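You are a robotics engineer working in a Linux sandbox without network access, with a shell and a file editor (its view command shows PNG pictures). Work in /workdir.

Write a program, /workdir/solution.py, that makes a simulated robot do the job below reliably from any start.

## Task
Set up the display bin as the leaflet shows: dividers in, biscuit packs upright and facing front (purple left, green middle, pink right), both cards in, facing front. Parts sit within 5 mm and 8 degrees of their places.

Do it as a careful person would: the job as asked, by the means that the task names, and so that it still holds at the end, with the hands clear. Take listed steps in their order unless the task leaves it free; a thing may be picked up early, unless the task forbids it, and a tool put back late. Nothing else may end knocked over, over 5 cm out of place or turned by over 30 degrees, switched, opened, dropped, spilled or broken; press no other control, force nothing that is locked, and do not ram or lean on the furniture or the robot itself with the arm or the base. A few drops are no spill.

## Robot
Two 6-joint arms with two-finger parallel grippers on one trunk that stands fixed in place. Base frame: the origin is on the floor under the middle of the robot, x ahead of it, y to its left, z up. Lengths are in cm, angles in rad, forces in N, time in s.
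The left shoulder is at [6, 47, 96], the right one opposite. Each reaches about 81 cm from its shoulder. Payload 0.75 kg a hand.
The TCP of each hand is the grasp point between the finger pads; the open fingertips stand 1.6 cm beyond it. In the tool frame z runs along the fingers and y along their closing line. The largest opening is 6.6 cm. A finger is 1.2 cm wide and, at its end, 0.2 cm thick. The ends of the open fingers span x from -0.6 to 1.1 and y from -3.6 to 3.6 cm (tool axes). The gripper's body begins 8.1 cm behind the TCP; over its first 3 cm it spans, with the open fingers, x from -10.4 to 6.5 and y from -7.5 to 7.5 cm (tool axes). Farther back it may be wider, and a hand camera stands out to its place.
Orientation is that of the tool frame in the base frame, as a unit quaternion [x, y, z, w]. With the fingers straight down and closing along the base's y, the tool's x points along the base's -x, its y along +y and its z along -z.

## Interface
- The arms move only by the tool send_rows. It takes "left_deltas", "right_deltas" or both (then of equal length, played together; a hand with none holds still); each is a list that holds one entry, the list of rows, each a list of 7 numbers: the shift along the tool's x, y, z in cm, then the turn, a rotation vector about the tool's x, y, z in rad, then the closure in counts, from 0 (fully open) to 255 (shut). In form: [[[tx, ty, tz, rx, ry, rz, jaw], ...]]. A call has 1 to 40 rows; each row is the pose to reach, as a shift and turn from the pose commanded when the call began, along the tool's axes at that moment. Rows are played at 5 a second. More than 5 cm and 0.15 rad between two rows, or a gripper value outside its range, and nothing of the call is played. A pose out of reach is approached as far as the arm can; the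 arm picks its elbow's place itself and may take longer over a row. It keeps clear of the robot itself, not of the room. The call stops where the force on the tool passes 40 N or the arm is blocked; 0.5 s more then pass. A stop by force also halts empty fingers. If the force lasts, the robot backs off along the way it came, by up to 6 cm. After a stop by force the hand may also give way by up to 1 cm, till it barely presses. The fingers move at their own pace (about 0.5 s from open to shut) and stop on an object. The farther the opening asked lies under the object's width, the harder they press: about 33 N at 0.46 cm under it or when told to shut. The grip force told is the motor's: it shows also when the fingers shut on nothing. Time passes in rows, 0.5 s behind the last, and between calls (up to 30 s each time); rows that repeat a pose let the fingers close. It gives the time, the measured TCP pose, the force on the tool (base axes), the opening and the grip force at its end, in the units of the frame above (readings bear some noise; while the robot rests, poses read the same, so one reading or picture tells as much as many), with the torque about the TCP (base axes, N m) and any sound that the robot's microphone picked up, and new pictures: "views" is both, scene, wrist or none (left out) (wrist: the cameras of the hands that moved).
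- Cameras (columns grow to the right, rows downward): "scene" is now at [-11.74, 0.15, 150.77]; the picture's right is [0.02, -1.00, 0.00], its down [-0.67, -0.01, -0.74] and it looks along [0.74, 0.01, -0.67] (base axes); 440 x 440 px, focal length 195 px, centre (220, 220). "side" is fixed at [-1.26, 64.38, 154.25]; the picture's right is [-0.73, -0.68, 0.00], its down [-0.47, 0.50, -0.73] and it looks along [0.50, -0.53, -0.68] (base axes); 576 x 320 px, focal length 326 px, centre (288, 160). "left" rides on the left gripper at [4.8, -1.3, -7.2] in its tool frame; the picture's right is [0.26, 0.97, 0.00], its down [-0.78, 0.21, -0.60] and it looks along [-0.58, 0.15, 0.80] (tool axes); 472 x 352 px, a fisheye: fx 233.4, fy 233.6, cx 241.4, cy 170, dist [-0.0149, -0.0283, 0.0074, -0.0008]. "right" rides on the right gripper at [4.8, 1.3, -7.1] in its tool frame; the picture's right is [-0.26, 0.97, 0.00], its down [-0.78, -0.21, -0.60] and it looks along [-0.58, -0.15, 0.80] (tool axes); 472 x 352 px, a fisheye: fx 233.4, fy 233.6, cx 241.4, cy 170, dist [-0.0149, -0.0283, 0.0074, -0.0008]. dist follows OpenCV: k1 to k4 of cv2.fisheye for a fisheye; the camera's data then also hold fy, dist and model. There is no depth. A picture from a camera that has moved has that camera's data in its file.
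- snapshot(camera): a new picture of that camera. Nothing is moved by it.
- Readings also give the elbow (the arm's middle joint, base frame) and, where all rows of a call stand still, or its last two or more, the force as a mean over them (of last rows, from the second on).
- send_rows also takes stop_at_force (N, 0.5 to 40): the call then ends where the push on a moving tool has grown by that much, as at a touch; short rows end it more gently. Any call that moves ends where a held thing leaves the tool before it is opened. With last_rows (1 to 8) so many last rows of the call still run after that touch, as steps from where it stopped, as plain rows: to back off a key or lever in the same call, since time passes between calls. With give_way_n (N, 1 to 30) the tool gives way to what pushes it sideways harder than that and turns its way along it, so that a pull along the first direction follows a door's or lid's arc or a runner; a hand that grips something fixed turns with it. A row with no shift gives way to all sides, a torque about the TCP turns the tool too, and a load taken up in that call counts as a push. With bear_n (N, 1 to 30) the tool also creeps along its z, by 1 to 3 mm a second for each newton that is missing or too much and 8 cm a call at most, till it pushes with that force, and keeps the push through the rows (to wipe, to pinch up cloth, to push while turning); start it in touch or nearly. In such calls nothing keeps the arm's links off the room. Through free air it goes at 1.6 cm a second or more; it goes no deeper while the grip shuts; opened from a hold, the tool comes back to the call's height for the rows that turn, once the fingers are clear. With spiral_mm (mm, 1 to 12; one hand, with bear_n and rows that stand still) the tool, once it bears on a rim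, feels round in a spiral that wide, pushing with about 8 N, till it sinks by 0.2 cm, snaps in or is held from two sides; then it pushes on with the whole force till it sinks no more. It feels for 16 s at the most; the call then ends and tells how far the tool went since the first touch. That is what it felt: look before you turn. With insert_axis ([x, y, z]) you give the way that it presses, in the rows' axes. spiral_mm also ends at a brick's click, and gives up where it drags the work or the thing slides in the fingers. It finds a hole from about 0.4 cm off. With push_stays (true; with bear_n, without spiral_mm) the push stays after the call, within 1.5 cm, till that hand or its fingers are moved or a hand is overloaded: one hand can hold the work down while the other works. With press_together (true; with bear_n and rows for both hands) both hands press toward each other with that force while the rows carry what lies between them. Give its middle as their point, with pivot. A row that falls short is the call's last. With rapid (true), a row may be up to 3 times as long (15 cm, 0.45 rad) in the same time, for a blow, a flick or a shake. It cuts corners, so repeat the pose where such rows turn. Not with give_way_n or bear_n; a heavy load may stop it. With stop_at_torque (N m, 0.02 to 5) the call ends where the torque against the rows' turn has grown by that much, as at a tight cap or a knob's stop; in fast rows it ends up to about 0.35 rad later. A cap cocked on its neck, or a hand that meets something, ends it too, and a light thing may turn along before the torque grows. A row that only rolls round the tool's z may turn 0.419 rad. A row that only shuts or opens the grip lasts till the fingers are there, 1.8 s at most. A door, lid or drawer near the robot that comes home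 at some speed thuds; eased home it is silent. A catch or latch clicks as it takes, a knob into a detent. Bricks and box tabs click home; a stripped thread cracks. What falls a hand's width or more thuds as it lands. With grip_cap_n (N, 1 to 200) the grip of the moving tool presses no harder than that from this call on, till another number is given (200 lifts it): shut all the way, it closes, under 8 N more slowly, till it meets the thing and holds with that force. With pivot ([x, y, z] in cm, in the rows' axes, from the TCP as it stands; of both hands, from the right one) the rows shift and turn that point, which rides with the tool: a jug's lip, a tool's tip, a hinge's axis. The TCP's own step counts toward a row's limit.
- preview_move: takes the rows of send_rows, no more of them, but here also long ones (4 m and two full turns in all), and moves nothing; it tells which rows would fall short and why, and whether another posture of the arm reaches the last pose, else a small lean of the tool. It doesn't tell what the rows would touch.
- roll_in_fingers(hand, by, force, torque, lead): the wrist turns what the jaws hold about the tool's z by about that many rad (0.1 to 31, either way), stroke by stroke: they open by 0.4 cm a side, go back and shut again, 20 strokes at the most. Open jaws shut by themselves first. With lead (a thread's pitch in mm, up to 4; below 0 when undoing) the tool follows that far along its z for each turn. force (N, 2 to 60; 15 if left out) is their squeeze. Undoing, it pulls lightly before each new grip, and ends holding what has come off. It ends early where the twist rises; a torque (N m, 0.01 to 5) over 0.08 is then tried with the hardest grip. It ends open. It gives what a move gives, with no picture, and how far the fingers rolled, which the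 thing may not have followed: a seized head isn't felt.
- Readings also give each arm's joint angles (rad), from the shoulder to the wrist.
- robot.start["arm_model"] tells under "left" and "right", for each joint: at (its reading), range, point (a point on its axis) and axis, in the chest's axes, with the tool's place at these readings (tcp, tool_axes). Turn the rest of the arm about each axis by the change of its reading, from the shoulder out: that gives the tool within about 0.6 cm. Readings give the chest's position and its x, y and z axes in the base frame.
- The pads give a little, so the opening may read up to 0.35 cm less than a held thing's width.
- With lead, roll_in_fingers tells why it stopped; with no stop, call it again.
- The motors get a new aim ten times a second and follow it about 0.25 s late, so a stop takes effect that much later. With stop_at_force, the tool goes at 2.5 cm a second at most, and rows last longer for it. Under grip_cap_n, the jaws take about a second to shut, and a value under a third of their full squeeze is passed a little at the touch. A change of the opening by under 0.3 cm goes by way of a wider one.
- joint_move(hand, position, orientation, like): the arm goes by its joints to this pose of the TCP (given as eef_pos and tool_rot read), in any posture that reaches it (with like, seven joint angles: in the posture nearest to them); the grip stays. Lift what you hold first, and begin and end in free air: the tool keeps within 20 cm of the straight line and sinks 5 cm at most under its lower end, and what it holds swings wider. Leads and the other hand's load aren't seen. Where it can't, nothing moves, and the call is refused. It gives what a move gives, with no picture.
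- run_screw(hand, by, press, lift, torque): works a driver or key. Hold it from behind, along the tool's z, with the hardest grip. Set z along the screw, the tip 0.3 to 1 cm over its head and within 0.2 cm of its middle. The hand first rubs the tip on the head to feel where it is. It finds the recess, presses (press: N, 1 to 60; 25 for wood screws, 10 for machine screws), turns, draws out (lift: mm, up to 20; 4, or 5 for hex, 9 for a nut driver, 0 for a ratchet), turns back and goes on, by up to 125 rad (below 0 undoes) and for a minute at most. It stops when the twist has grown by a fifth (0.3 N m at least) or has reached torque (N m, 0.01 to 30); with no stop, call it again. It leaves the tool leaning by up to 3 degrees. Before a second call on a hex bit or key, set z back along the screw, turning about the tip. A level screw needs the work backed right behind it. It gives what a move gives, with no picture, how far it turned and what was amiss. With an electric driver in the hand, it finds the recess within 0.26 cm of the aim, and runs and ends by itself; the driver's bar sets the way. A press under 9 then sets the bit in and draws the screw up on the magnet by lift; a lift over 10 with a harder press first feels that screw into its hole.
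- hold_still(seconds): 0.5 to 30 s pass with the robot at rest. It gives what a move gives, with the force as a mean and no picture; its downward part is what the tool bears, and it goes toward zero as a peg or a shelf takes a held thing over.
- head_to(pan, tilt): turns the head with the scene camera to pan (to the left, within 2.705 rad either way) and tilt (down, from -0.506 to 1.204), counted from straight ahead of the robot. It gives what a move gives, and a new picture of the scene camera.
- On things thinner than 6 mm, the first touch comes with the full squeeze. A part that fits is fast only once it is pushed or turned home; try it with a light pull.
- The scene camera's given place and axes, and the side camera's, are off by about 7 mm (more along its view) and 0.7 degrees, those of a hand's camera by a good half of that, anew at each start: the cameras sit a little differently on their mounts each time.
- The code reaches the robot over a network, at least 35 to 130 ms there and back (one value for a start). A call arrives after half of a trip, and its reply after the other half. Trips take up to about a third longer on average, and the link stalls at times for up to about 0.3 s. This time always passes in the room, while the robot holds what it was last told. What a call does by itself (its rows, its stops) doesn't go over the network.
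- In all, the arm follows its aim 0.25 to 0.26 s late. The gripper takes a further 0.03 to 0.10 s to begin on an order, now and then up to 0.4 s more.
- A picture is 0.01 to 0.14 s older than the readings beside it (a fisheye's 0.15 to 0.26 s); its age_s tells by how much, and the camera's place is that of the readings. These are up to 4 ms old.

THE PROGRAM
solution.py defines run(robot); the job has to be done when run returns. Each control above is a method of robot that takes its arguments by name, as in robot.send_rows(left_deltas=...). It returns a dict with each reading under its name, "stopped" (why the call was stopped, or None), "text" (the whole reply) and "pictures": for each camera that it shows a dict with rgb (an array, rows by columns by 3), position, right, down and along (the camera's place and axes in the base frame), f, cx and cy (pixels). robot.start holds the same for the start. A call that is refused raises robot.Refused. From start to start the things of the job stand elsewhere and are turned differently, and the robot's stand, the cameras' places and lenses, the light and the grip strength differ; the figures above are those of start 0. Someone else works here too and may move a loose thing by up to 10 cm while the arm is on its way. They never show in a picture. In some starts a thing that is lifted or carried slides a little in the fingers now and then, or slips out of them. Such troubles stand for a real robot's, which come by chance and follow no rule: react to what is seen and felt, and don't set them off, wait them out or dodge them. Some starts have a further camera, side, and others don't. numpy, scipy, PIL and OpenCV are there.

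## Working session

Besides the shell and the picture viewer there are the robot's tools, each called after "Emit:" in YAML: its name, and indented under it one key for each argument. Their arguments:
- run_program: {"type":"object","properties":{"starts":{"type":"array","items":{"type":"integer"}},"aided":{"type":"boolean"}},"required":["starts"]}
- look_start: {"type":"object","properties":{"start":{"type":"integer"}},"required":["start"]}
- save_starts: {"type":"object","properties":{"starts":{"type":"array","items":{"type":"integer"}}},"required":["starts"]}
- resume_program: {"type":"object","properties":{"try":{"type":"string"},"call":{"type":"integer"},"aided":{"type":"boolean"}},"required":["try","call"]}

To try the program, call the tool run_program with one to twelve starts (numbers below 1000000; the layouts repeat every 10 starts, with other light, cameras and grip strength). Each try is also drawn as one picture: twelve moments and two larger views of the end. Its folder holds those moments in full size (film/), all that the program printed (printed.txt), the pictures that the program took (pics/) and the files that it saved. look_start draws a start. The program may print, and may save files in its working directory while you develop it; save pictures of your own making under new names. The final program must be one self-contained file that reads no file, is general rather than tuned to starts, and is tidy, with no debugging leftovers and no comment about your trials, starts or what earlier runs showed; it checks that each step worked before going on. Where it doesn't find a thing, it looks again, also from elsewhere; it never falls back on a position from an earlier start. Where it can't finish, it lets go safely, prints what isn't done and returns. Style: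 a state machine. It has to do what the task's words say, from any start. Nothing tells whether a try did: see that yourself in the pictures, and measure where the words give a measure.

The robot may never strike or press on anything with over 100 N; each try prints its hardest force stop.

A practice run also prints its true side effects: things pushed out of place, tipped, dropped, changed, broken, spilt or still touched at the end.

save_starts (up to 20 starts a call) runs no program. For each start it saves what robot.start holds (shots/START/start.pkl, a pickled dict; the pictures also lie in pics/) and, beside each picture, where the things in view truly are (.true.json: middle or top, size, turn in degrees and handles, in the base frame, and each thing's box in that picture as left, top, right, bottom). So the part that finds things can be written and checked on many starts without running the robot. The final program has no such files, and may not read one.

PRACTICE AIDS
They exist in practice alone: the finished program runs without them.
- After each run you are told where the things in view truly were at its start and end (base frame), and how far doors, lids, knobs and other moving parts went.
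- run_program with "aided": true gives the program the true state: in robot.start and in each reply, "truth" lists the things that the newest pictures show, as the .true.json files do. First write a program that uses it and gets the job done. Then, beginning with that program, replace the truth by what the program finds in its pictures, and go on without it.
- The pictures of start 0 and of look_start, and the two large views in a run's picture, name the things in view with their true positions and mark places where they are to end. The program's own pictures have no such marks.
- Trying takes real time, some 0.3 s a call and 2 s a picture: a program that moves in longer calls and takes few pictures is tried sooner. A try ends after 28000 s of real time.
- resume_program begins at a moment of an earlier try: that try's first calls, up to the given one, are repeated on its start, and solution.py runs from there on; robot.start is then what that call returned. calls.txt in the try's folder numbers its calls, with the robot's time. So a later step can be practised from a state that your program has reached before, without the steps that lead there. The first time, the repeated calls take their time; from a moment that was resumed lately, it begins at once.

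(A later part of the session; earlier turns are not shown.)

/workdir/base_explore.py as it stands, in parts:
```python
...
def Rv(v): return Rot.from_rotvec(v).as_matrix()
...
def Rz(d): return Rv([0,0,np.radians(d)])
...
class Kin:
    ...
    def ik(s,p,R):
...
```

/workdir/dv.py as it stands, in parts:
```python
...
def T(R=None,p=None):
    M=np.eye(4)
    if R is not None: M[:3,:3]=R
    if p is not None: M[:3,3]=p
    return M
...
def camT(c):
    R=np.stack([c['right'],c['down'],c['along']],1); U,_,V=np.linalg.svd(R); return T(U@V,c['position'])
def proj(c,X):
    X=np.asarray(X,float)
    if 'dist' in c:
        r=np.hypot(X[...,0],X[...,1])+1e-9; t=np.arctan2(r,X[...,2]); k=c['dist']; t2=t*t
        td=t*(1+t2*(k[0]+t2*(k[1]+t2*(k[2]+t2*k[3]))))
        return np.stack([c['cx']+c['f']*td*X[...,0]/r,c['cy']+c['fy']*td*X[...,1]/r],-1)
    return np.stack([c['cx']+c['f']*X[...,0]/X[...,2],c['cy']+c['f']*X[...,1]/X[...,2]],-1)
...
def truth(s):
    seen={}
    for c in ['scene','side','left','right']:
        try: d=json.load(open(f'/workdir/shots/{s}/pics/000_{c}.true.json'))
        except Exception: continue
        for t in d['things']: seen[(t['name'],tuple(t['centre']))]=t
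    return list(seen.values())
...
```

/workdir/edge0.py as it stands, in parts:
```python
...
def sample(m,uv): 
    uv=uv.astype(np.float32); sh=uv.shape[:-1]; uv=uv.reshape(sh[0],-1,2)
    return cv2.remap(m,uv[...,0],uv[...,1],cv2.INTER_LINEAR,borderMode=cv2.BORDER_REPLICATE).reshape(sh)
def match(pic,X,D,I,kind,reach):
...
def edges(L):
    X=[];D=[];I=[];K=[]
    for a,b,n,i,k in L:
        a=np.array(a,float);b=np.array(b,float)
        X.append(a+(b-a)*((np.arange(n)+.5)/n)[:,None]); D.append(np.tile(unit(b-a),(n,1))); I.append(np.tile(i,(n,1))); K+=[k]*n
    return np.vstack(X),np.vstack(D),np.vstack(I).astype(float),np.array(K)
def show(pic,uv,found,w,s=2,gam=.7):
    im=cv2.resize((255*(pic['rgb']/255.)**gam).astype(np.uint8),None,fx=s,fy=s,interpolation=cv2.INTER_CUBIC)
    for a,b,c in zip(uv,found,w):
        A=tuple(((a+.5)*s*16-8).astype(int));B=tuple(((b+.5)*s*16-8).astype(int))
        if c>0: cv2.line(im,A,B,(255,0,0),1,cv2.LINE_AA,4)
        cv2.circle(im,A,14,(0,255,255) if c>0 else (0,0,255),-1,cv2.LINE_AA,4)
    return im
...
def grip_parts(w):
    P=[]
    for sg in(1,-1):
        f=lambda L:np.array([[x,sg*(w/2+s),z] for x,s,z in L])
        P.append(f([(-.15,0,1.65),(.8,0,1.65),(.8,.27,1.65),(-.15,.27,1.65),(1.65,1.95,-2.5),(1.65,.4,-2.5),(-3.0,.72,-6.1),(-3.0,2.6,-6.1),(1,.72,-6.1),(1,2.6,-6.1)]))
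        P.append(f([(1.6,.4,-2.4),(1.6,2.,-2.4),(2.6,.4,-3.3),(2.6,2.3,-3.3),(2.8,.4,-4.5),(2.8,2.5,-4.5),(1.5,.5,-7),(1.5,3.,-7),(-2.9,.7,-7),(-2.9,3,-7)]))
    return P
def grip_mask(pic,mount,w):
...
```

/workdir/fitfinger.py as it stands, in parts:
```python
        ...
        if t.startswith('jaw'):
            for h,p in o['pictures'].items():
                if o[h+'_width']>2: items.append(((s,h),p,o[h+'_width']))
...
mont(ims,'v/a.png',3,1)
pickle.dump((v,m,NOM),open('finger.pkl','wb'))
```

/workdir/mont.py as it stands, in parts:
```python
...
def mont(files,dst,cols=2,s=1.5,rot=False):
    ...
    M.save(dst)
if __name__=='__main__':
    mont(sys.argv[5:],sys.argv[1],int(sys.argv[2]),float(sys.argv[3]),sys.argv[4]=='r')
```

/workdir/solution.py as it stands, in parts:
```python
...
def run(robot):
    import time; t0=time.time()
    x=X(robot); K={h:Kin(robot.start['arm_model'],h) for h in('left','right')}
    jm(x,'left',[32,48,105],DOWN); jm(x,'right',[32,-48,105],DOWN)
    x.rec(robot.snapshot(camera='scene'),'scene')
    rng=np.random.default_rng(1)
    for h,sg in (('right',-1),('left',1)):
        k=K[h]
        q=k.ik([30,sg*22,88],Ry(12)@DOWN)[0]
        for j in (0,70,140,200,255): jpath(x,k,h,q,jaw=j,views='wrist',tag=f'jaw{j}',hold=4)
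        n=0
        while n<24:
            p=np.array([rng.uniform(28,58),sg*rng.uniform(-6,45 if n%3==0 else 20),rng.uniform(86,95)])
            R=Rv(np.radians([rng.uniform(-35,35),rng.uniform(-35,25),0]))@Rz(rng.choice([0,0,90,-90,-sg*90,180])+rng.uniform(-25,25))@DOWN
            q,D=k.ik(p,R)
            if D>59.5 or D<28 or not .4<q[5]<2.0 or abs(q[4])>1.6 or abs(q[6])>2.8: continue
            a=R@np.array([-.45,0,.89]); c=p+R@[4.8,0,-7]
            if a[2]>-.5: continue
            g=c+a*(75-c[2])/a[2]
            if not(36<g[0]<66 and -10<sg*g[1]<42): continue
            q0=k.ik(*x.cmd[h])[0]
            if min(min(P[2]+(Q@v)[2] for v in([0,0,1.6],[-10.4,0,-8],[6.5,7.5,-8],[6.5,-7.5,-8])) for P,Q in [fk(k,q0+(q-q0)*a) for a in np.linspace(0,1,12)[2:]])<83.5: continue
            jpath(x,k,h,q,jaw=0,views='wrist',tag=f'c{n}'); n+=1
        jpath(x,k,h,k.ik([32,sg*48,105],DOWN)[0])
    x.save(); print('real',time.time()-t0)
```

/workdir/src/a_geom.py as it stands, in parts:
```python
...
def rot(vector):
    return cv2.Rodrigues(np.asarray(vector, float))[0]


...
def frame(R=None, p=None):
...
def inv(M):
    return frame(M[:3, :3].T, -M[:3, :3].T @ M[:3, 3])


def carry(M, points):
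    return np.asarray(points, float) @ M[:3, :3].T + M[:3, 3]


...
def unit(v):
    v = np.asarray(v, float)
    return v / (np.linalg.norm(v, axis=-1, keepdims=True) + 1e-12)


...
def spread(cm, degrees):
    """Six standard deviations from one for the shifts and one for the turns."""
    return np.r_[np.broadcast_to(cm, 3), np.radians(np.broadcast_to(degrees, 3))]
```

View /workdir/v/a.png

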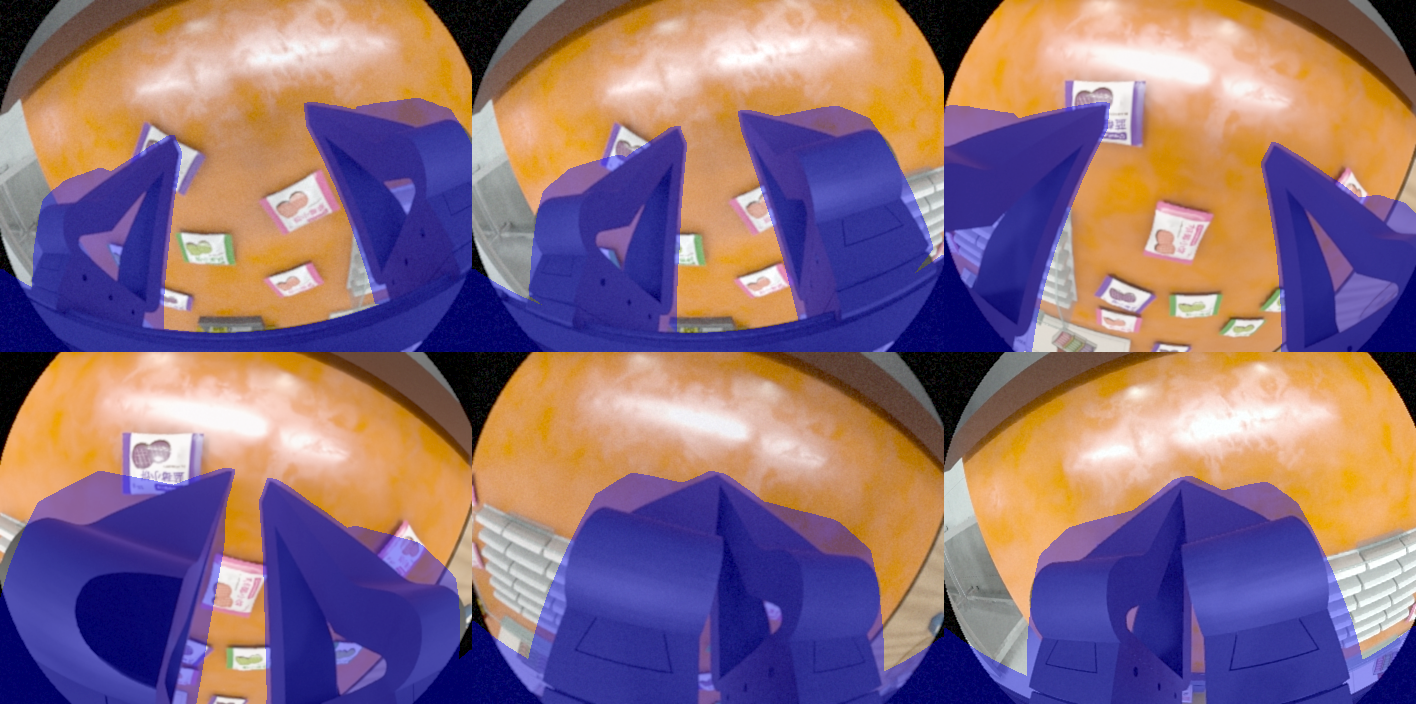

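```bash
cd /workdir; sed -i 's/(1.6,.4,-2.4),(1.6,2.,-2.4),(2.6,.4,-3.3),(2.6,2.3,-3.3),(2.8,.4,-4.5),(2.8,2.5,-4.5)/(1.6,.4,-2.4),(1.6,2.,-2.4),(2.3,.45,-3.7),(2.3,2.2,-3.7),(2.45,.5,-4.7),(2.45,2.4,-4.7)/' edge0.py
cat > ba.py <<'E'
from edge0 import *
v,mm,NOM=pickle.load(open('finger.pkl','rb'))
def mount(s,h): m=mm[(s,h)]; return frame(p=m[:3])@NOM[h]@frame(rot(m[3:]))
def load(run,s):
    st,log=pickle.load(open(f'runs/{run}/log.pkl','rb')); out=[]; K={h:Kin(st['arm_model'],h) for h in('left','right')}
    prev={h:np.array(st[h+'_joint angles']) for h in K}
    for t,o,c in log:
        for h,p in o.get('pictures',{}).items():
            if h in K:
                tool=camT(p)@inv(NOM[h])
                out.append(dict(run=run,s=s,h=h,tag=t,pic=p,tool=tool,w=o[h+'_width'],q=K[h].ik(tool[:3,3],tool[:3,:3])[0],qr=np.array(o[h+'_joint angles']),qc=K[h].ik(*c[h])[0],qprev=prev[h],mount=mount(s,h),e=np.zeros(6)))
        for h in K:
            if h+'_joint angles' in o: prev[h]=np.array(o[h+'_joint angles'])
    for it in out: it['mask']=grip_mask(it['pic'],it['mount'],it['w'])
    return out
def cam(it,e=None):
    e=it['e'] if e is None else e
    return frame(rot(e[3:])@it['tool'][:3,:3],it['tool'][:3,3]+e[:3])@it['mount']
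def pack_edges(tr,C,a=3.75,b=2.87,z=75.03):
    L=[]
    for t in tr:
        if 'pack' not in t['name']: continue
        M=frame(Rz(t['yaw']),[*t['centre'][:2],z]); c=carry(inv(M),C[:3,3])
        for sg in(1,-1):
            if c[2]>-(sg*c[1]-b)*.9: L.append((carry(M,[-3.3,sg*b,0]),carry(M,[3.3,sg*b,0]),7,M[:3,1]*-sg,'pack'))
            if c[2]>-(sg*c[0]-a)*.6: L.append((carry(M,[sg*a,-2.5,0]),carry(M,[sg*a,2.5,0]),6,M[:3,0]*-sg,'pack'))
    return edges(L)
def observe(it,E,reach):
    X,D,I,K=E; M=inv(cam(it)); Xc=carry(M,X)
    f,n,w=match(it['pic'],Xc,D@M[:3,:3].T,I@M[:3,:3].T,K,reach)
    w=w*(Xc[:,2]>0)*(sample(it['mask'].astype(np.float32),proj(it['pic'],Xc)[:,None])[:,0]<.01)*(sample(it['mask'].astype(np.float32),f[:,None])[:,0]<.01)
    return f,n,w
def solve_one(it,Efn,reaches=(22,16,12,8,5,3,3),sig=spread(1.0,4)):
    for reach in reaches:
        E=Efn(cam(it)); f,n,w=observe(it,E,reach); sc=max(.5,reach/3.5)
        for _ in range(4):
            F=lambda e:((proj(it['pic'],carry(inv(cam(it,e)),E[0]))-f)*n).sum(1)
            r=F(it['e']); J=np.stack([(F(it['e']+1e-4*e)-r)/1e-4 for e in np.eye(6)],1); W=w/(1+(r/sc)**2)**2/sc**2/4
            H=J.T@(J*W[:,None]); it['e']=it['e']-np.linalg.solve(H+np.diag(1/sig**2),J.T@(W*r)+it['e']/sig**2)
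    it['H']=H; it['ob']=(E,f,n,w); it['good']=(w*(np.abs(r)<1)).sum(); it['rms']=np.median(np.abs(r[w>0])) if (w>0).any() else 9
def view(it,s=1.2):
    E,f,n,w=it['ob']; return show(it['pic'],proj(it['pic'],carry(inv(cam(it)),E[0])),f,w,s)
if __name__=='__main__':
    A=load('008_start0',0)+load('008_start3',3)+load('004_start0',0)+load('005_start0',0)
    for it in A:
        tr=truth(it['s']); solve_one(it,lambda C:pack_edges(tr,C))
        sd=np.sqrt(np.diag(np.linalg.inv(it['H']+np.diag(1/spread(1.,4)**2))))
        if it['run']=='008_start0': print(it['h'][0],it['tag'].ljust(6),it['q'][[0,1,3,4,5,6]].round(1),'e',it['e'][:3],np.degrees(it['e'][3:]).round(1),int(it['good']),round(it['rms'],2),sd[:3].max().round(2))
    for it in A: it['pic'].pop('maps',None)
    pickle.dump(A,open('ba1.pkl','wb'))
E
python3 ba.py
```

```text
r jaw0   [0.7 0.2 1.9 0.1 1.2 0.7] e [ 0.01 -0.1  -0.14] [-1.6 -1.4  0.8] 72 0.18 0.21
r jaw70  [0.7 0.2 1.9 0.1 1.2 0.6] e [-0.08 -0.13 -0.15] [-1.4 -1.6  0.9] 45 0.21 0.26
r jaw140 [0.7 0.2 1.9 0.1 1.2 0.6] e [-0.06 -0.18 -0.13] [-1.2 -1.5  1. ] 28 0.2 0.49
r jaw200 [0.7 0.2 1.9 0.2 1.2 0.6] e [-0.21 -0.13  0.32] [-2.5  0.8  0.7] 14 0.15 0.89
r jaw255 [0.7 0.2 1.9 0.1 1.2 0.7] e [-0.17 -0.2   0.27] [-2.2  0.3 -0.1] 12 0.27 0.9
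r c0     [-0.2  0.2  2.2  0.9  0.8  2. ] e [-0.39  0.14 -0.09] [-1.1 -0.1  1.2] 183 0.39 0.11
r c1     [ 0.8  0.5  1.5  0.2  0.9 -0.8] e [-0.45 -0.38 -0.09] [-1.3 -1.3  0.4] 103 0.37 0.37
r c2     [0.8 0.7 1.3 0.5 0.8 0.3] e [-0.35 -0.   -0.17] [-1.3 -1.1  0.7] 78 0.29 0.29
r c3     [ 0.6  0.8  0.9 -0.5  1.8  0.6] e [0.24 0.2  0.35] [-1.6 -0.9 -0. ] 63 0.28 0.51
r c4     [ 1.1  0.2  1.8 -0.3  0.9 -0.3] e [-0.2   0.06  0.16] [-1.  -1.8  0.6] 101 0.3 0.56
r c5     [ 0.8  0.9  0.8  0.2  1.4 -2.6] e [ 0.18 -0.29 -0.24] [-0.9 -0.9  0.1] 38 0.36 0.32
r c6     [ 1.   0.5  1.6 -0.3  1.2  2.6] e [0.15 0.26 0.2 ] [-1.1 -1.5  0.7] 53 0.27 0.26
r c7     [0.7 0.7 1.1 0.1 1.7 0.6] e [0.07 0.03 0.06] [-1.7 -1.   0.2] 55 0.3 0.37
r c8     [ 1.2  0.4  1.6 -0.5  0.8  1.6] e [-0.28  0.17  0.1 ] [-0.7 -1.7  0.8] 113 0.18 0.25
r c9     [ 0.4  0.4  1.7  0.2  1.3 -1.1] e [-0.16 -0.22  0.06] [-1.8 -1.3  0.7] 153 0.25 0.17
r c10    [ 1.   1.   0.7 -0.4  1.6 -0.4] e [ 0.03 -0.14  0.2 ] [-1.  -2.1  0.5] 47 0.48 0.51
r c11    [0.7 0.8 1.  0.  0.7 2. ] e [0. 0. 0.] [0. 0. 0.] 0 9 1.0
r c12    [ 0.2  0.6  1.4  0.1  1.  -1.4] e [0.25 0.74 0.37] [-1.8 -0.4  0.8] 95 0.36 0.45
r c13    [ 0.7  0.9  0.8 -0.   1.8  1.1] e [0.14 0.19 0.15] [-1.8 -0.9  0. ] 75 0.3 0.34
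r c14    [0.6 0.9 0.7 0.2 1.5 2.3] e [ 0.24  0.16 -0.11] [-1.8 -0.3 -0.1] 90 0.28 0.39
r c15    [0.6 0.8 1.1 0.5 0.9 1.9] e [ 0.11 -0.4   0.19] [-1.  -0.7  1.2] 16 0.35 0.87
r c16    [ 1.2  0.7  1.2 -0.1  1.2  0.8] e [-0.14  0.07  0.04] [-1.  -1.7  0.3] 86 0.18 0.25
r c17    [ 1.2  0.9  0.9 -0.5  1.7 -0.2] e [ 0.38  0.54 -0.54] [ 0.2 -2.2  0.4] 43 0.18 0.44
r c18    [ 0.1  0.2  1.9  0.3  0.6 -1.4] e [-0.39  0.09  0.11] [-1.4 -0.2  0.5] 61 0.23 0.21
r c19    [0.7 0.8 1.  0.5 1.1 0.9] e [-0.28  0.03 -0.18] [-1.5 -1.   0.2] 83 0.3 0.21
r c20    [ 0.6  0.6  1.5 -0.2  0.7 -2.4] e [ 0.11  0.83 -0.61] [-0.8  2.   0.3] 73 0.25 0.23
r c21    [ 0.7  0.8  1.  -0.1  1.8  0.9] e [0.22 0.23 0.08] [-2.2 -0.9 -0. ] 78 0.31 0.26
r c22    [ 1.1  0.4  1.7 -0.3  0.8  0. ] e [ 0.23 -0.3  -0.73] [-0.4 -2.2  1.1] 90 0.51 0.29
r c23    [0.7 0.4 1.8 0.7 0.6 1.5] e [-0.15  0.08  0.16] [-0.8 -0.5  0.5] 36 0.22 0.67
l jaw0   [0.7 0.2 1.9 0.2 1.2 0.7] e [-0.28 -0.47  0.14] [-4.5  1.1  2.1] 90 0.29 0.27
l jaw70  [0.7 0.2 1.9 0.2 1.2 0.7] e [-0.26 -0.52  0.21] [-4.3  1.2  2.2] 83 0.29 0.29
l jaw140 [0.7 0.2 1.9 0.2 1.2 0.7] e [-0.02  0.62  0.29] [-5.1  1.7  1.7] 38 0.47 0.7
l jaw200 [0.7 0.2 1.9 0.2 1.2 0.7] e [ 0.07  0.39 -0.02] [-2.   2.  -0.9] 29 0.69 0.85
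l jaw255 [0.7 0.2 1.9 0.2 1.2 0.7] e [0. 0. 0.] [0. 0. 0.] 0 9 1.0
l c0     [0.4 0.1 2.1 0.3 0.8 0.1] e [ 0.22 -0.16  0.57] [-3.4 -0.2  2.5] 113 0.3 0.19
l c1     [0.8 0.8 0.9 0.1 1.1 2.4] e [-0.09 -0.1   0.47] [-3.6  1.9  0.2] 102 0.44 0.24
l c2     [0.6 0.7 1.1 0.3 1.3 2.4] e [-0.15 -0.5   0.15] [-3.2  0.7  0.1] 52 0.35 0.59
l c3     [ 0.1  0.5  1.5  0.2  1.  -1.2] e [0.63 0.18 0.51] [ 0.9 -0.2 -0.2] 39 0.6 0.18
l c4     [0.8 0.9 0.9 0.3 1.3 0.5] e [-0.31 -0.11  0.3 ] [-4.   1.1 -0.2] 20 0.21 0.48
l c5     [ 1.1  0.8  1.1 -0.5  1.6  1.2] e [-0.26 -0.11 -0.08] [ 1.3  0.3 -0.3] 15 0.95 0.73
l c6     [ 0.7  0.7  1.3 -0.1  0.9  0.6] e [-0.01  0.08 -0.27] [-2.3  0.7  1.5] 41 0.45 0.3
l c7     [0.7 0.5 1.6 0.  1.  0.7] e [-0.11 -0.13  0.36] [-4.4  1.1  1.7] 96 0.35 0.13
l c8     [0.8 0.7 1.  0.2 1.3 2.5] e [-0.19 -0.36  0.03] [-2.9  1.6  0.4] 42 0.37 0.79
l c9     [ 0.7  0.7  1.2 -0.1  1.  -1.1] e [-0.39  0.04  0.31] [-3.9  1.3  0.9] 72 0.26 0.53
l c10    [ 0.7  0.5  1.5  0.2  0.9 -0.6] e [ 0.18 -0.41  0.11] [-0.5  1.8 -0.2] 24 0.62 0.64
l c11    [0.7 0.5 1.3 0.4 1.3 0.9] e [ 0.13 -0.97 -0.61] [ 0.7  1.7 -0.1] 30 0.67 0.46
l c12    [0.6 0.4 1.7 0.7 1.  1.5] e [ 0.36 -0.41 -0.05] [-1.5 -1.7  2.1] 32 0.47 0.68
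l c13    [ 1.2  0.3  1.8 -0.7  0.9 -0.2] e [-0.79  0.43 -0.21] [-1.7  3.7  1.7] 71 0.18 0.39
l c14    [ 0.9  0.1  2.1 -0.   0.6  0.8] e [-0.12  0.3   0.34] [-3.6  1.5  1.8] 111 0.27 0.17
l c15    [ 0.6  0.7  1.1 -0.2  1.8 -1. ] e [ 0.02 -0.02 -0.87] [-1.8  4.1  1.6] 43 0.86 0.36
l c16    [ 0.7  0.9  0.8 -0.5  1.6 -0.7] e [-0.39  0.24 -0.63] [-3.6  3.7 -0.3] 92 0.38 0.35
l c17    [ 0.3  1.   0.7  0.6  1.6 -0.9] e [ 0.23 -0.52 -0.47] [ 2.3  1.5 -0.7] 21 0.61 0.6
l c18    [ 0.4  0.6  1.4  0.1  1.3 -0.9] e [ 0.44 -0.24 -0.3 ] [0.9 2.4 1.6] 43 0.86 0.12
l c19    [ 0.8  0.8  0.8 -0.5  1.8 -1.1] e [-0.31  0.05 -0.52] [-3.9  4.  -0.1] 87 0.43 0.19
l c20    [ 1.1  0.9  0.8 -0.3  1.3  1. ] e [-0.95 -0.08 -0.62] [-3.1  1.  -0.2] 46 0.66 0.31
l c21    [ 0.1  0.5  1.4  0.2  1.4 -1.8] e [ 0.02 -0.53  0.46] [-2.2 -1.8 -0.6] 63 0.77 0.25
l c22    [ 1.   0.8  1.1 -0.   0.9  2.5] e [-0.07  0.26 -0.62] [-1.7  1.7  0.9] 65 0.35 0.39
l c23    [ 0.8  0.8  1.  -0.1  1.4  0.9] e [-0.2  -0.19 -0.09] [-3.7  2.7  0.6] 76 0.48 0.22
```

```bash
cd /workdir; cat > ba2.py <<'E'
from ba import *
import sys
names='pitch t ze zr yl ys hw hm zs px py pz'.split()
def hidden(X,c,planes):
    # planes: list of (N,d) convex solids N x <= d
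    out=np.zeros(len(X),bool); V=c-X
    for N,d in planes:
        a=X@N.T-d+.04; b=V@N.T
        with np.errstate(divide='ignore',invalid='ignore'): t=-a/b
        t0=np.where(b<0,t,-1).max(1); t1=np.where(b>0,t,9).min(1)
        out|=(np.maximum(t0,0)<t1)&(t0<1)
    return out
def bin_all(P):
    pitch,t,ze,zr,yl,ys,hw,hm,zs,px,py,pz=P; L=[];tag=[]
    he=hw+(hm-hw)*max(0,ze-zs)/(zr-zs)
    for i in range(6):
        x=(i-2.5)*pitch
        for sx in(1,-1):
            up=[-sx*t,0,zr-ze]
            for a,b in((-yl+.4,-ys-.7),(-ys+.7,ys-.7),(ys+.7,yl-.4)):
                L.append(([x,a,zr],[x,b,zr],5,[sx*t,0,ze-zr],'light')); tag+=[(0,i,sx)]*5
                L.append(([x+sx*t,a,ze],[x+sx*t,b,ze],5,up,'light')); tag+=[(1,i,sx)]*5
            for y in(ys,-ys):
                for sy in(1,-1):
                    L.append(([x+sx*t,y+sy*he,ze],[x,y+sy*hm,zr],2,[0,sy,0],'light')); tag+=[(2,i,sx)]*2
                    L.append(([x+sx*t,y+sy*hw,1.0],[x+sx*t,y+sy*hw,min(zs,ze)],2,[0,sy,0],'light')); tag+=[(3,i,sx)]*2
            for sy in(1,-1):
                L.append(([x+sx*t,sy*yl,ze],[x,sy*yl,zr],2,[0,-sy,0],'grey')); tag+=[(4,i,sx,)]*2
                L.append(([x+sx*t,sy*yl,.6],[x+sx*t,sy*yl,ze],3,[0,-sy,0],'grey')); tag+=[(5,i,sx)]*3
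    for s in(1,-1):
        L.append(([-px+.5,s*py,pz],[px-.5,s*py,pz],14,[0,-s,0],'grey')); tag+=[(6,s,0)]*14
        L.append(([s*px,-py+.5,pz],[s*px,-5.5,pz],6,[-s,0,0],'grey')); tag+=[(7,s,0)]*6
        L.append(([s*px,py-.5,pz],[s*px,5.5,pz],6,[-s,0,0],'grey')); tag+=[(7,s,0)]*6
    return edges(L),np.array(tag)
def bin_visible(P,c):
    pitch,t,ze,zr,yl,ys,hw,hm,zs,px,py,pz=P
    (X,D,I,K),tag=bin_all(P); V=unit(c-X); k=tag[:,0]; sx=tag[:,2]
    roof=lambda s:(V[:,0]*s*(zr-ze)+V[:,2]*t)/np.hypot(zr-ze,t)
    ok=np.where(k==0,(roof(sx)>.25)&(roof(-sx)<0),np.where(np.isin(k,(1,2,4)),roof(sx)>.25,np.where(np.isin(k,(3,5)),V[:,0]*sx>.2,True)))
    S=[]
    for i in range(6):
        x=(i-2.5)*pitch; n=unit([zr-ze,0,t]); N=np.array([[1,0,0],[-1,0,0],[0,1,0],[0,-1,0],n,n*[-1,1,1],[0,0,-1]])
        S.append((N,np.array([x+t,t-x,yl,yl,n@[x,0,zr],(n*[-1,1,1])@[x,0,zr],0])))
    ok&=~hidden(X,c,S)
    G=X-V*((X[:,2]-pz)/V[:,2])[:,None]
    out=(np.abs(G[:,1])>py+.15)&(V[:,1]*X[:,1]<0)
    ok&=np.where(np.isin(k,(4,5)),out,True)
    return ok,tag
def binpose(b): return frame(rot([0,0,b[2]]),[b[0],b[1],74])
def all_edges(it,P,b,C,usebin=True):
    E1=pack_edges(truth_[it['s']],C); B=binpose(b)
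    ok,tag=bin_visible(P,carry(inv(B),C[:3,3])); (X,D,I,K),_=bin_all(P)
    ok&=np.linalg.norm(carry(B,X)-C[:3,3],axis=1)<34
    E2=(carry(B,X[ok]),D[ok]@B[:3,:3].T,I[ok]@B[:3,:3].T,K[ok])
    return tuple(np.concatenate([a,c]) for a,c in zip(E1,E2)),ok,len(E1[0])
truth_={s:truth(s) for s in range(10)}
def joint_axes(it):
    q=it['q']; sg=1 if it['h']=='right' else -1
    A=Rv([0,0,sg*q[0]]); F=A@Rv([0,q[1]+q[3],0]); F2=F@Rv([0,0,sg*q[4]])
    return np.stack([A[:,2],A[:,1],F[:,2],F2[:,1],it['tool'][:3,2],A[:,0]],1)
def reinit(A,names=None):
    for key in sorted(set((it['s'],it['h']) for it in A)):
        G=[it for it in A if (it['s'],it['h'])==key]; wt={id(it):float(it['good']>60 and it['rms']<.45) for it in G}
        Phi=lambda it:np.block([[np.eye(3),np.zeros((3,6))],[np.zeros((3,3)),joint_axes(it)]])
        for _ in range(5):
            H=np.diag(1/np.r_[[.3]*3,[.05]*6]**2); g=np.zeros(9)
            for it in G:
                W=np.linalg.inv(np.linalg.inv(it['H']+np.eye(6)*1e-3)+np.diag(spread(.25,.5)**2)); it['W']=W
                H=H+wt[id(it)]*Phi(it).T@W@Phi(it); g+=wt[id(it)]*Phi(it).T@W@it['e']
            th=np.linalg.solve(H,g)
            for it in G: r=it['e']-Phi(it)@th; wt[id(it)]=float(it['good']>60 and it['rms']<.45)/(1+r@it['W']@r/10)
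        print(key,th[:3],np.degrees(th[3:]))
        for it in G: it['e']=Phi(it)@th
if __name__=='__main__':
    A=pickle.load(open('ba1.pkl','rb')); reinit(A)
    for it in A: solve_one(it,lambda C:pack_edges(truth_[it['s']],C),(8,6,4,3),spread(.4,4))
    reinit(A)
    for it in A: it['pic'].pop('maps',None)
    pickle.dump(A,open('ba2.pkl','wb'))
    P=np.array([3.3,.4,2.5,3.1,12.6,4.25,.2,.45,2.2,9.5,13.2,.2]); b=[51.2,0,0]
    ims=[]
    for it in A:
        if it['run'][:3]=='004' and it['tag'] in('bin2','bin3','bin4','bin7','bin8','bin9'):
            E,ok,n=all_edges(it,P,b,cam(it)); uv=proj(it['pic'],carry(inv(cam(it)),E[0])); ims.append(show(it['pic'],uv,uv,np.ones(len(uv)),1.3))
    mont(ims,'v/a.png',3,1,True)
E
python3 ba2.py
```

```text
(0, 'left') [-0.2   0.01  0.1 ] [ 2.4  -0.45 -3.94 -1.23  2.85 -0.83]
(0, 'right') [-0.1   0.12  0.02] [ 0.43 -0.07 -1.54  0.18  0.53 -0.47]
(3, 'left') [0.   0.04 0.12] [ 1.33 -0.55 -2.6   0.67  1.92 -0.31]
(3, 'right') [ 0.13 -0.33  0.05] [-0.87 -0.33  1.88  2.9  -3.22 -0.14]
(0, 'left') [-0.16 -0.    0.21] [ 2.81 -0.53 -3.79 -1.2   3.16 -1.08]
(0, 'right') [-0.08  0.01  0.03] [ 0.72  0.01 -1.62  0.02  0.79 -0.36]
(3, 'left') [-0.    0.08  0.11] [ 1.36 -0.59 -2.54  0.66  1.92 -0.32]
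(3, 'right') [ 0.1  -0.26  0.1 ] [-1.34 -0.68  2.31  3.47 -3.64 -0.54]
```

View /workdir/v/a.png

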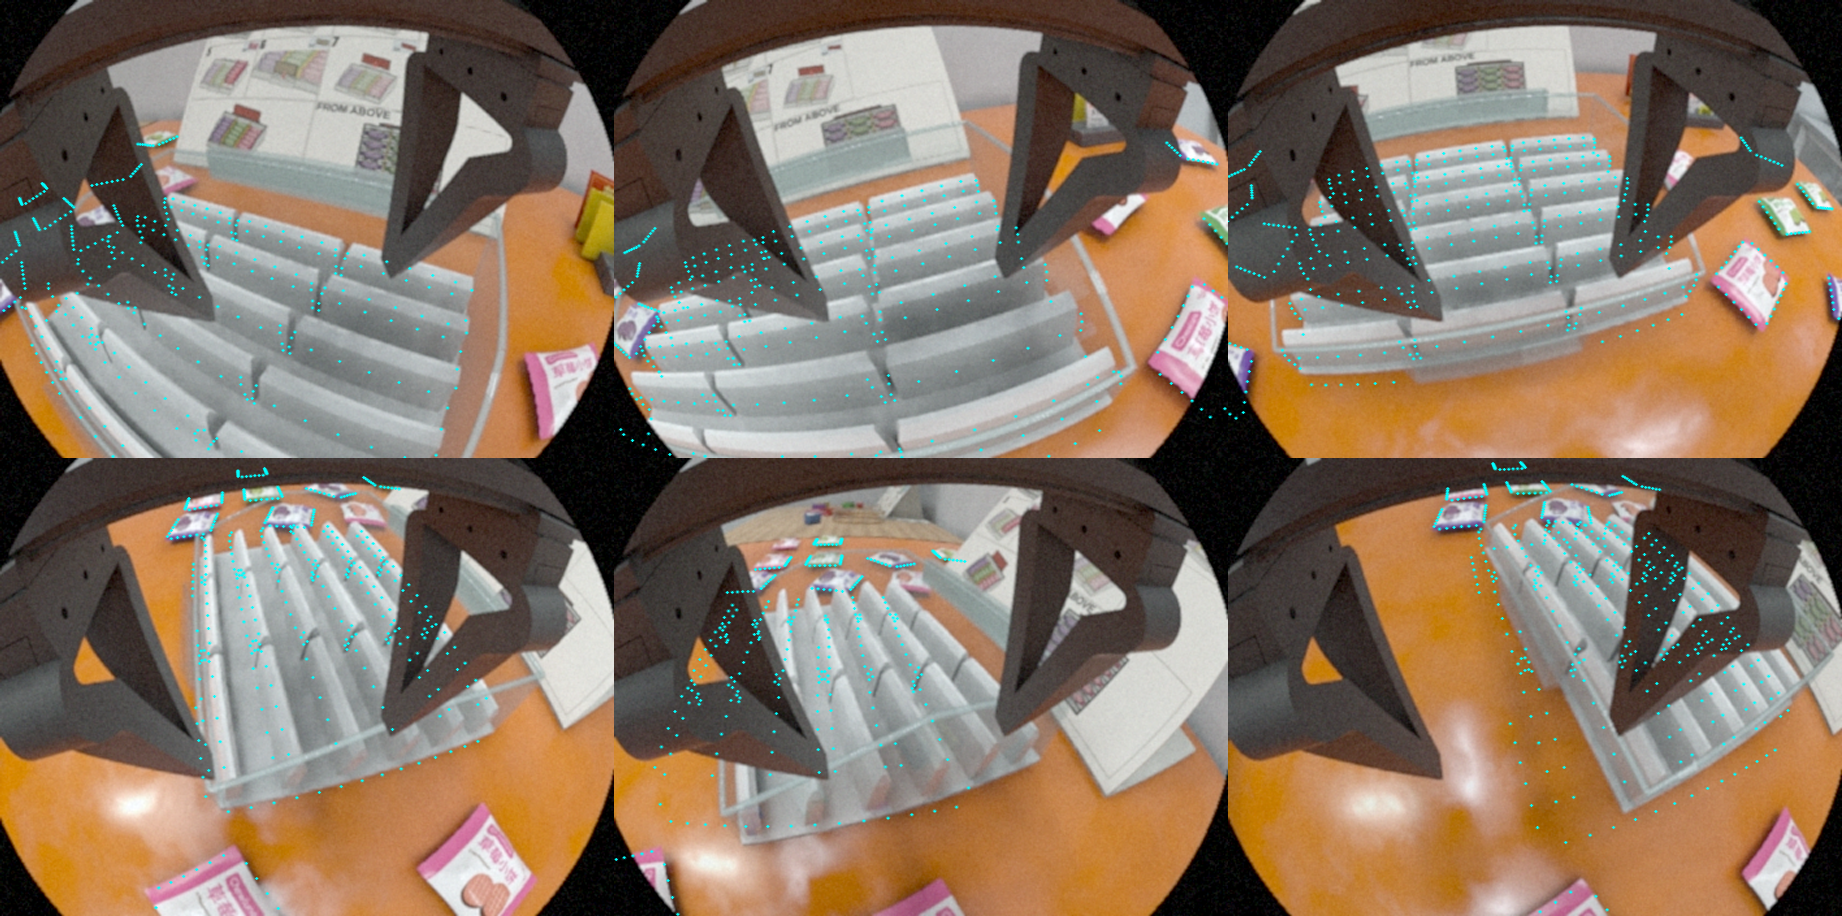

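```bash
cd /workdir; cat > ba3.py <<'E'
from ba2 import *
A=pickle.load(open('ba2.pkl','rb')); A=[it for it in A if it['w']>4]
P=np.array([3.25,.4,2.7,3.3,12.6,4.25,.2,.45,2.2,9.3,13.2,.2]); B={0:np.array([51.4,0,0.]),3:np.array([51.4,0,0.])}
for it in A: it['e0']=it['e'].copy()
P0=P.copy(); nP=len(P)
for rnd,reach in enumerate([14,11,9,7,5,4,3,3,2.5,2.5]):
    sc=max(.5,reach/3.5)
    for it in A:
        E,ok,n1=all_edges(it,P,B[it['s']],cam(it)); it['ok']=ok; it['n1']=n1; it['ob']=(E,*observe(it,E,reach))
    for _ in range(3):
        ng=nP+6; Hg=np.zeros((ng,ng)); gg=np.zeros(ng); keep=[]
        X0=bin_all(P)[0][0]; dX=[(bin_all(P+1e-4*e)[0][0]-X0) for e in np.eye(nP)]
        for it in A:
            E,f,n,w=it['ob']; b=B[it['s']]; ok=it['ok']; n1=it['n1']
            def F(e,Xb=X0,b=b): return ((proj(it['pic'],carry(inv(cam(it,e)),np.vstack([E[0][:n1],carry(binpose(b),Xb[ok])])))-f)*n).sum(1)
            e=it['e']; r=F(e); Je=np.stack([(F(e+1e-4*u)-r)/1e-4 for u in np.eye(6)],1)
            Jg=np.zeros((len(r),ng))
            for j in range(nP): Jg[:,j]=(F(e,X0+dX[j])-r)/1e-4
            for j in range(3): Jg[:,nP+(3 if it['s'] else 0)+j]=(F(e,X0,b+1e-4*np.eye(3)[j])-r)/1e-4
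            W=w/(1+(r/sc)**2)**2/sc**2/4; pr=1/spread(.4,.8)**2
            H=Je.T@(Je*W[:,None]); it['H']=H; Hee=H+np.diag(pr); ge=Je.T@(W*r)+pr*(e-it['e0']); Heg=Je.T@(Jg*W[:,None])
            Hi=np.linalg.inv(Hee); Hg+=Jg.T@(Jg*W[:,None])-Heg.T@Hi@Heg; gg+=Jg.T@(W*r)-Heg.T@Hi@ge; keep.append((Hi,ge,Heg))
            it['good']=(w*(np.abs(r)<1)).sum(); it['rms']=np.median(np.abs(r[w>0])) if (w>0).any() else 9; it['r']=r
        pr=np.r_[np.full(nP,1/(.03 if rnd<2 else .2)**2),np.full(6,.1)]
        d=-np.linalg.solve(Hg+np.diag(pr),gg+pr*np.r_[P-P0,np.zeros(6)]); P=P+d[:nP]; B[0]=B[0]+d[nP:nP+3]; B[3]=B[3]+d[nP+3:]
        for it,(Hi,ge,Heg) in zip(A,keep): it['e']=it['e']-Hi@(ge+Heg@d)
    print(reach,dict(zip(names,P.round(3).tolist())),B[0],np.degrees(B[0][2]).round(2),B[3],np.degrees(B[3][2]).round(2),np.median([it['rms'] for it in A]).round(3))
ims=[]
for it in A:
    E,ok,n1=all_edges(it,P,B[it['s']],cam(it)); it['ob']=(E,*observe(it,E,3))
    if it['run'][:3]=='004' and it['tag'] in('bin2','bin3','bin4','bin7','bin8','bin9'): ims.append(view(it,1.3))
mont(ims,'v/a.png',3,1,True)
for it in A: it['pic'].pop('maps',None)
pickle.dump((A,P,B),open('ba3.pkl','wb'))
E
time python3 ba3.py
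```

```text
14 {'pitch': 3.225, 't': 0.445, 'ze': 2.675, 'zr': 3.36, 'yl': 12.623, 'ys': 4.247, 'hw': 0.192, 'hm': 0.391, 'zs': 2.204, 'px': 9.331, 'py': 13.198, 'pz': 0.205} [51.74 -0.12  0.  ] 0.07 [51.76  0.09  0.  ] 0.02 0.761
11 {'pitch': 3.21, 't': 0.436, 'ze': 2.659, 'zr': 3.384, 'yl': 12.626, 'ys': 4.252, 'hw': 0.176, 'hm': 0.378, 'zs': 2.208, 'px': 9.345, 'py': 13.197, 'pz': 0.202} [51.78 -0.11  0.  ] 0.02 [51.79  0.09  0.  ] 0.0 0.543
9 {'pitch': 3.211, 't': 0.432, 'ze': 2.657, 'zr': 3.464, 'yl': 12.694, 'ys': 4.26, 'hw': 0.175, 'hm': 0.369, 'zs': 2.405, 'px': 9.437, 'py': 13.198, 'pz': 0.282} [51.8  -0.09  0.  ] 0.03 [51.8   0.08  0.  ] 0.01 0.465
7 {'pitch': 3.212, 't': 0.431, 'ze': 2.652, 'zr': 3.476, 'yl': 12.7, 'ys': 4.263, 'hw': 0.174, 'hm': 0.381, 'zs': 2.478, 'px': 9.446, 'py': 13.196, 'pz': 0.276} [51.81 -0.07  0.  ] 0.02 [51.81  0.07  0.  ] 0.01 0.425
5 {'pitch': 3.213, 't': 0.429, 'ze': 2.65, 'zr': 3.48, 'yl': 12.703, 'ys': 4.265, 'hw': 0.17, 'hm': 0.392, 'zs': 2.526, 'px': 9.442, 'py': 13.192, 'pz': 0.253} [51.82 -0.05  0.  ] 0.02 [51.81  0.06  0.  ] 0.02 0.385
4 {'pitch': 3.214, 't': 0.428, 'ze': 2.652, 'zr': 3.482, 'yl': 12.706, 'ys': 4.265, 'hw': 0.166, 'hm': 0.398, 'zs': 2.539, 'px': 9.437, 'py': 13.188, 'pz': 0.234} [51.82 -0.04  0.  ] 0.01 [51.81  0.06  0.  ] 0.02 0.363
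3 {'pitch': 3.214, 't': 0.427, 'ze': 2.653, 'zr': 3.483, 'yl': 12.708, 'ys': 4.265, 'hw': 0.157, 'hm': 0.4, 'zs': 2.523, 'px': 9.432, 'py': 13.181, 'pz': 0.207} [51.82 -0.04  0.  ] 0.01 [51.81  0.05  0.  ] 0.02 0.338
3 {'pitch': 3.214, 't': 0.427, 'ze': 2.653, 'zr': 3.483, 'yl': 12.708, 'ys': 4.265, 'hw': 0.15, 'hm': 0.402, 'zs': 2.507, 'px': 9.427, 'py': 13.176, 'pz': 0.189} [51.82 -0.04  0.  ] 0.01 [51.81  0.05  0.  ] 0.02 0.334
2.5 {'pitch': 3.214, 't': 0.427, 'ze': 2.655, 'zr': 3.483, 'yl': 12.71, 'ys': 4.265, 'hw': 0.142, 'hm': 0.403, 'zs': 2.484, 'px': 9.423, 'py': 13.171, 'pz': 0.169} [51.82 -0.03  0.  ] 0.0 [51.81  0.04  0.  ] 0.02 0.317
2.5 {'pitch': 3.214, 't': 0.427, 'ze': 2.656, 'zr': 3.483, 'yl': 12.71, 'ys': 4.265, 'hw': 0.134, 'hm': 0.404, 'zs': 2.459, 'px': 9.419, 'py': 13.168, 'pz': 0.157} [51.82 -0.03 -0.  ] -0.0 [51.81  0.04  0.  ] 0.02 0.314
real	0m35.180s
user	0m34.575s
sys	0m0.689s
```

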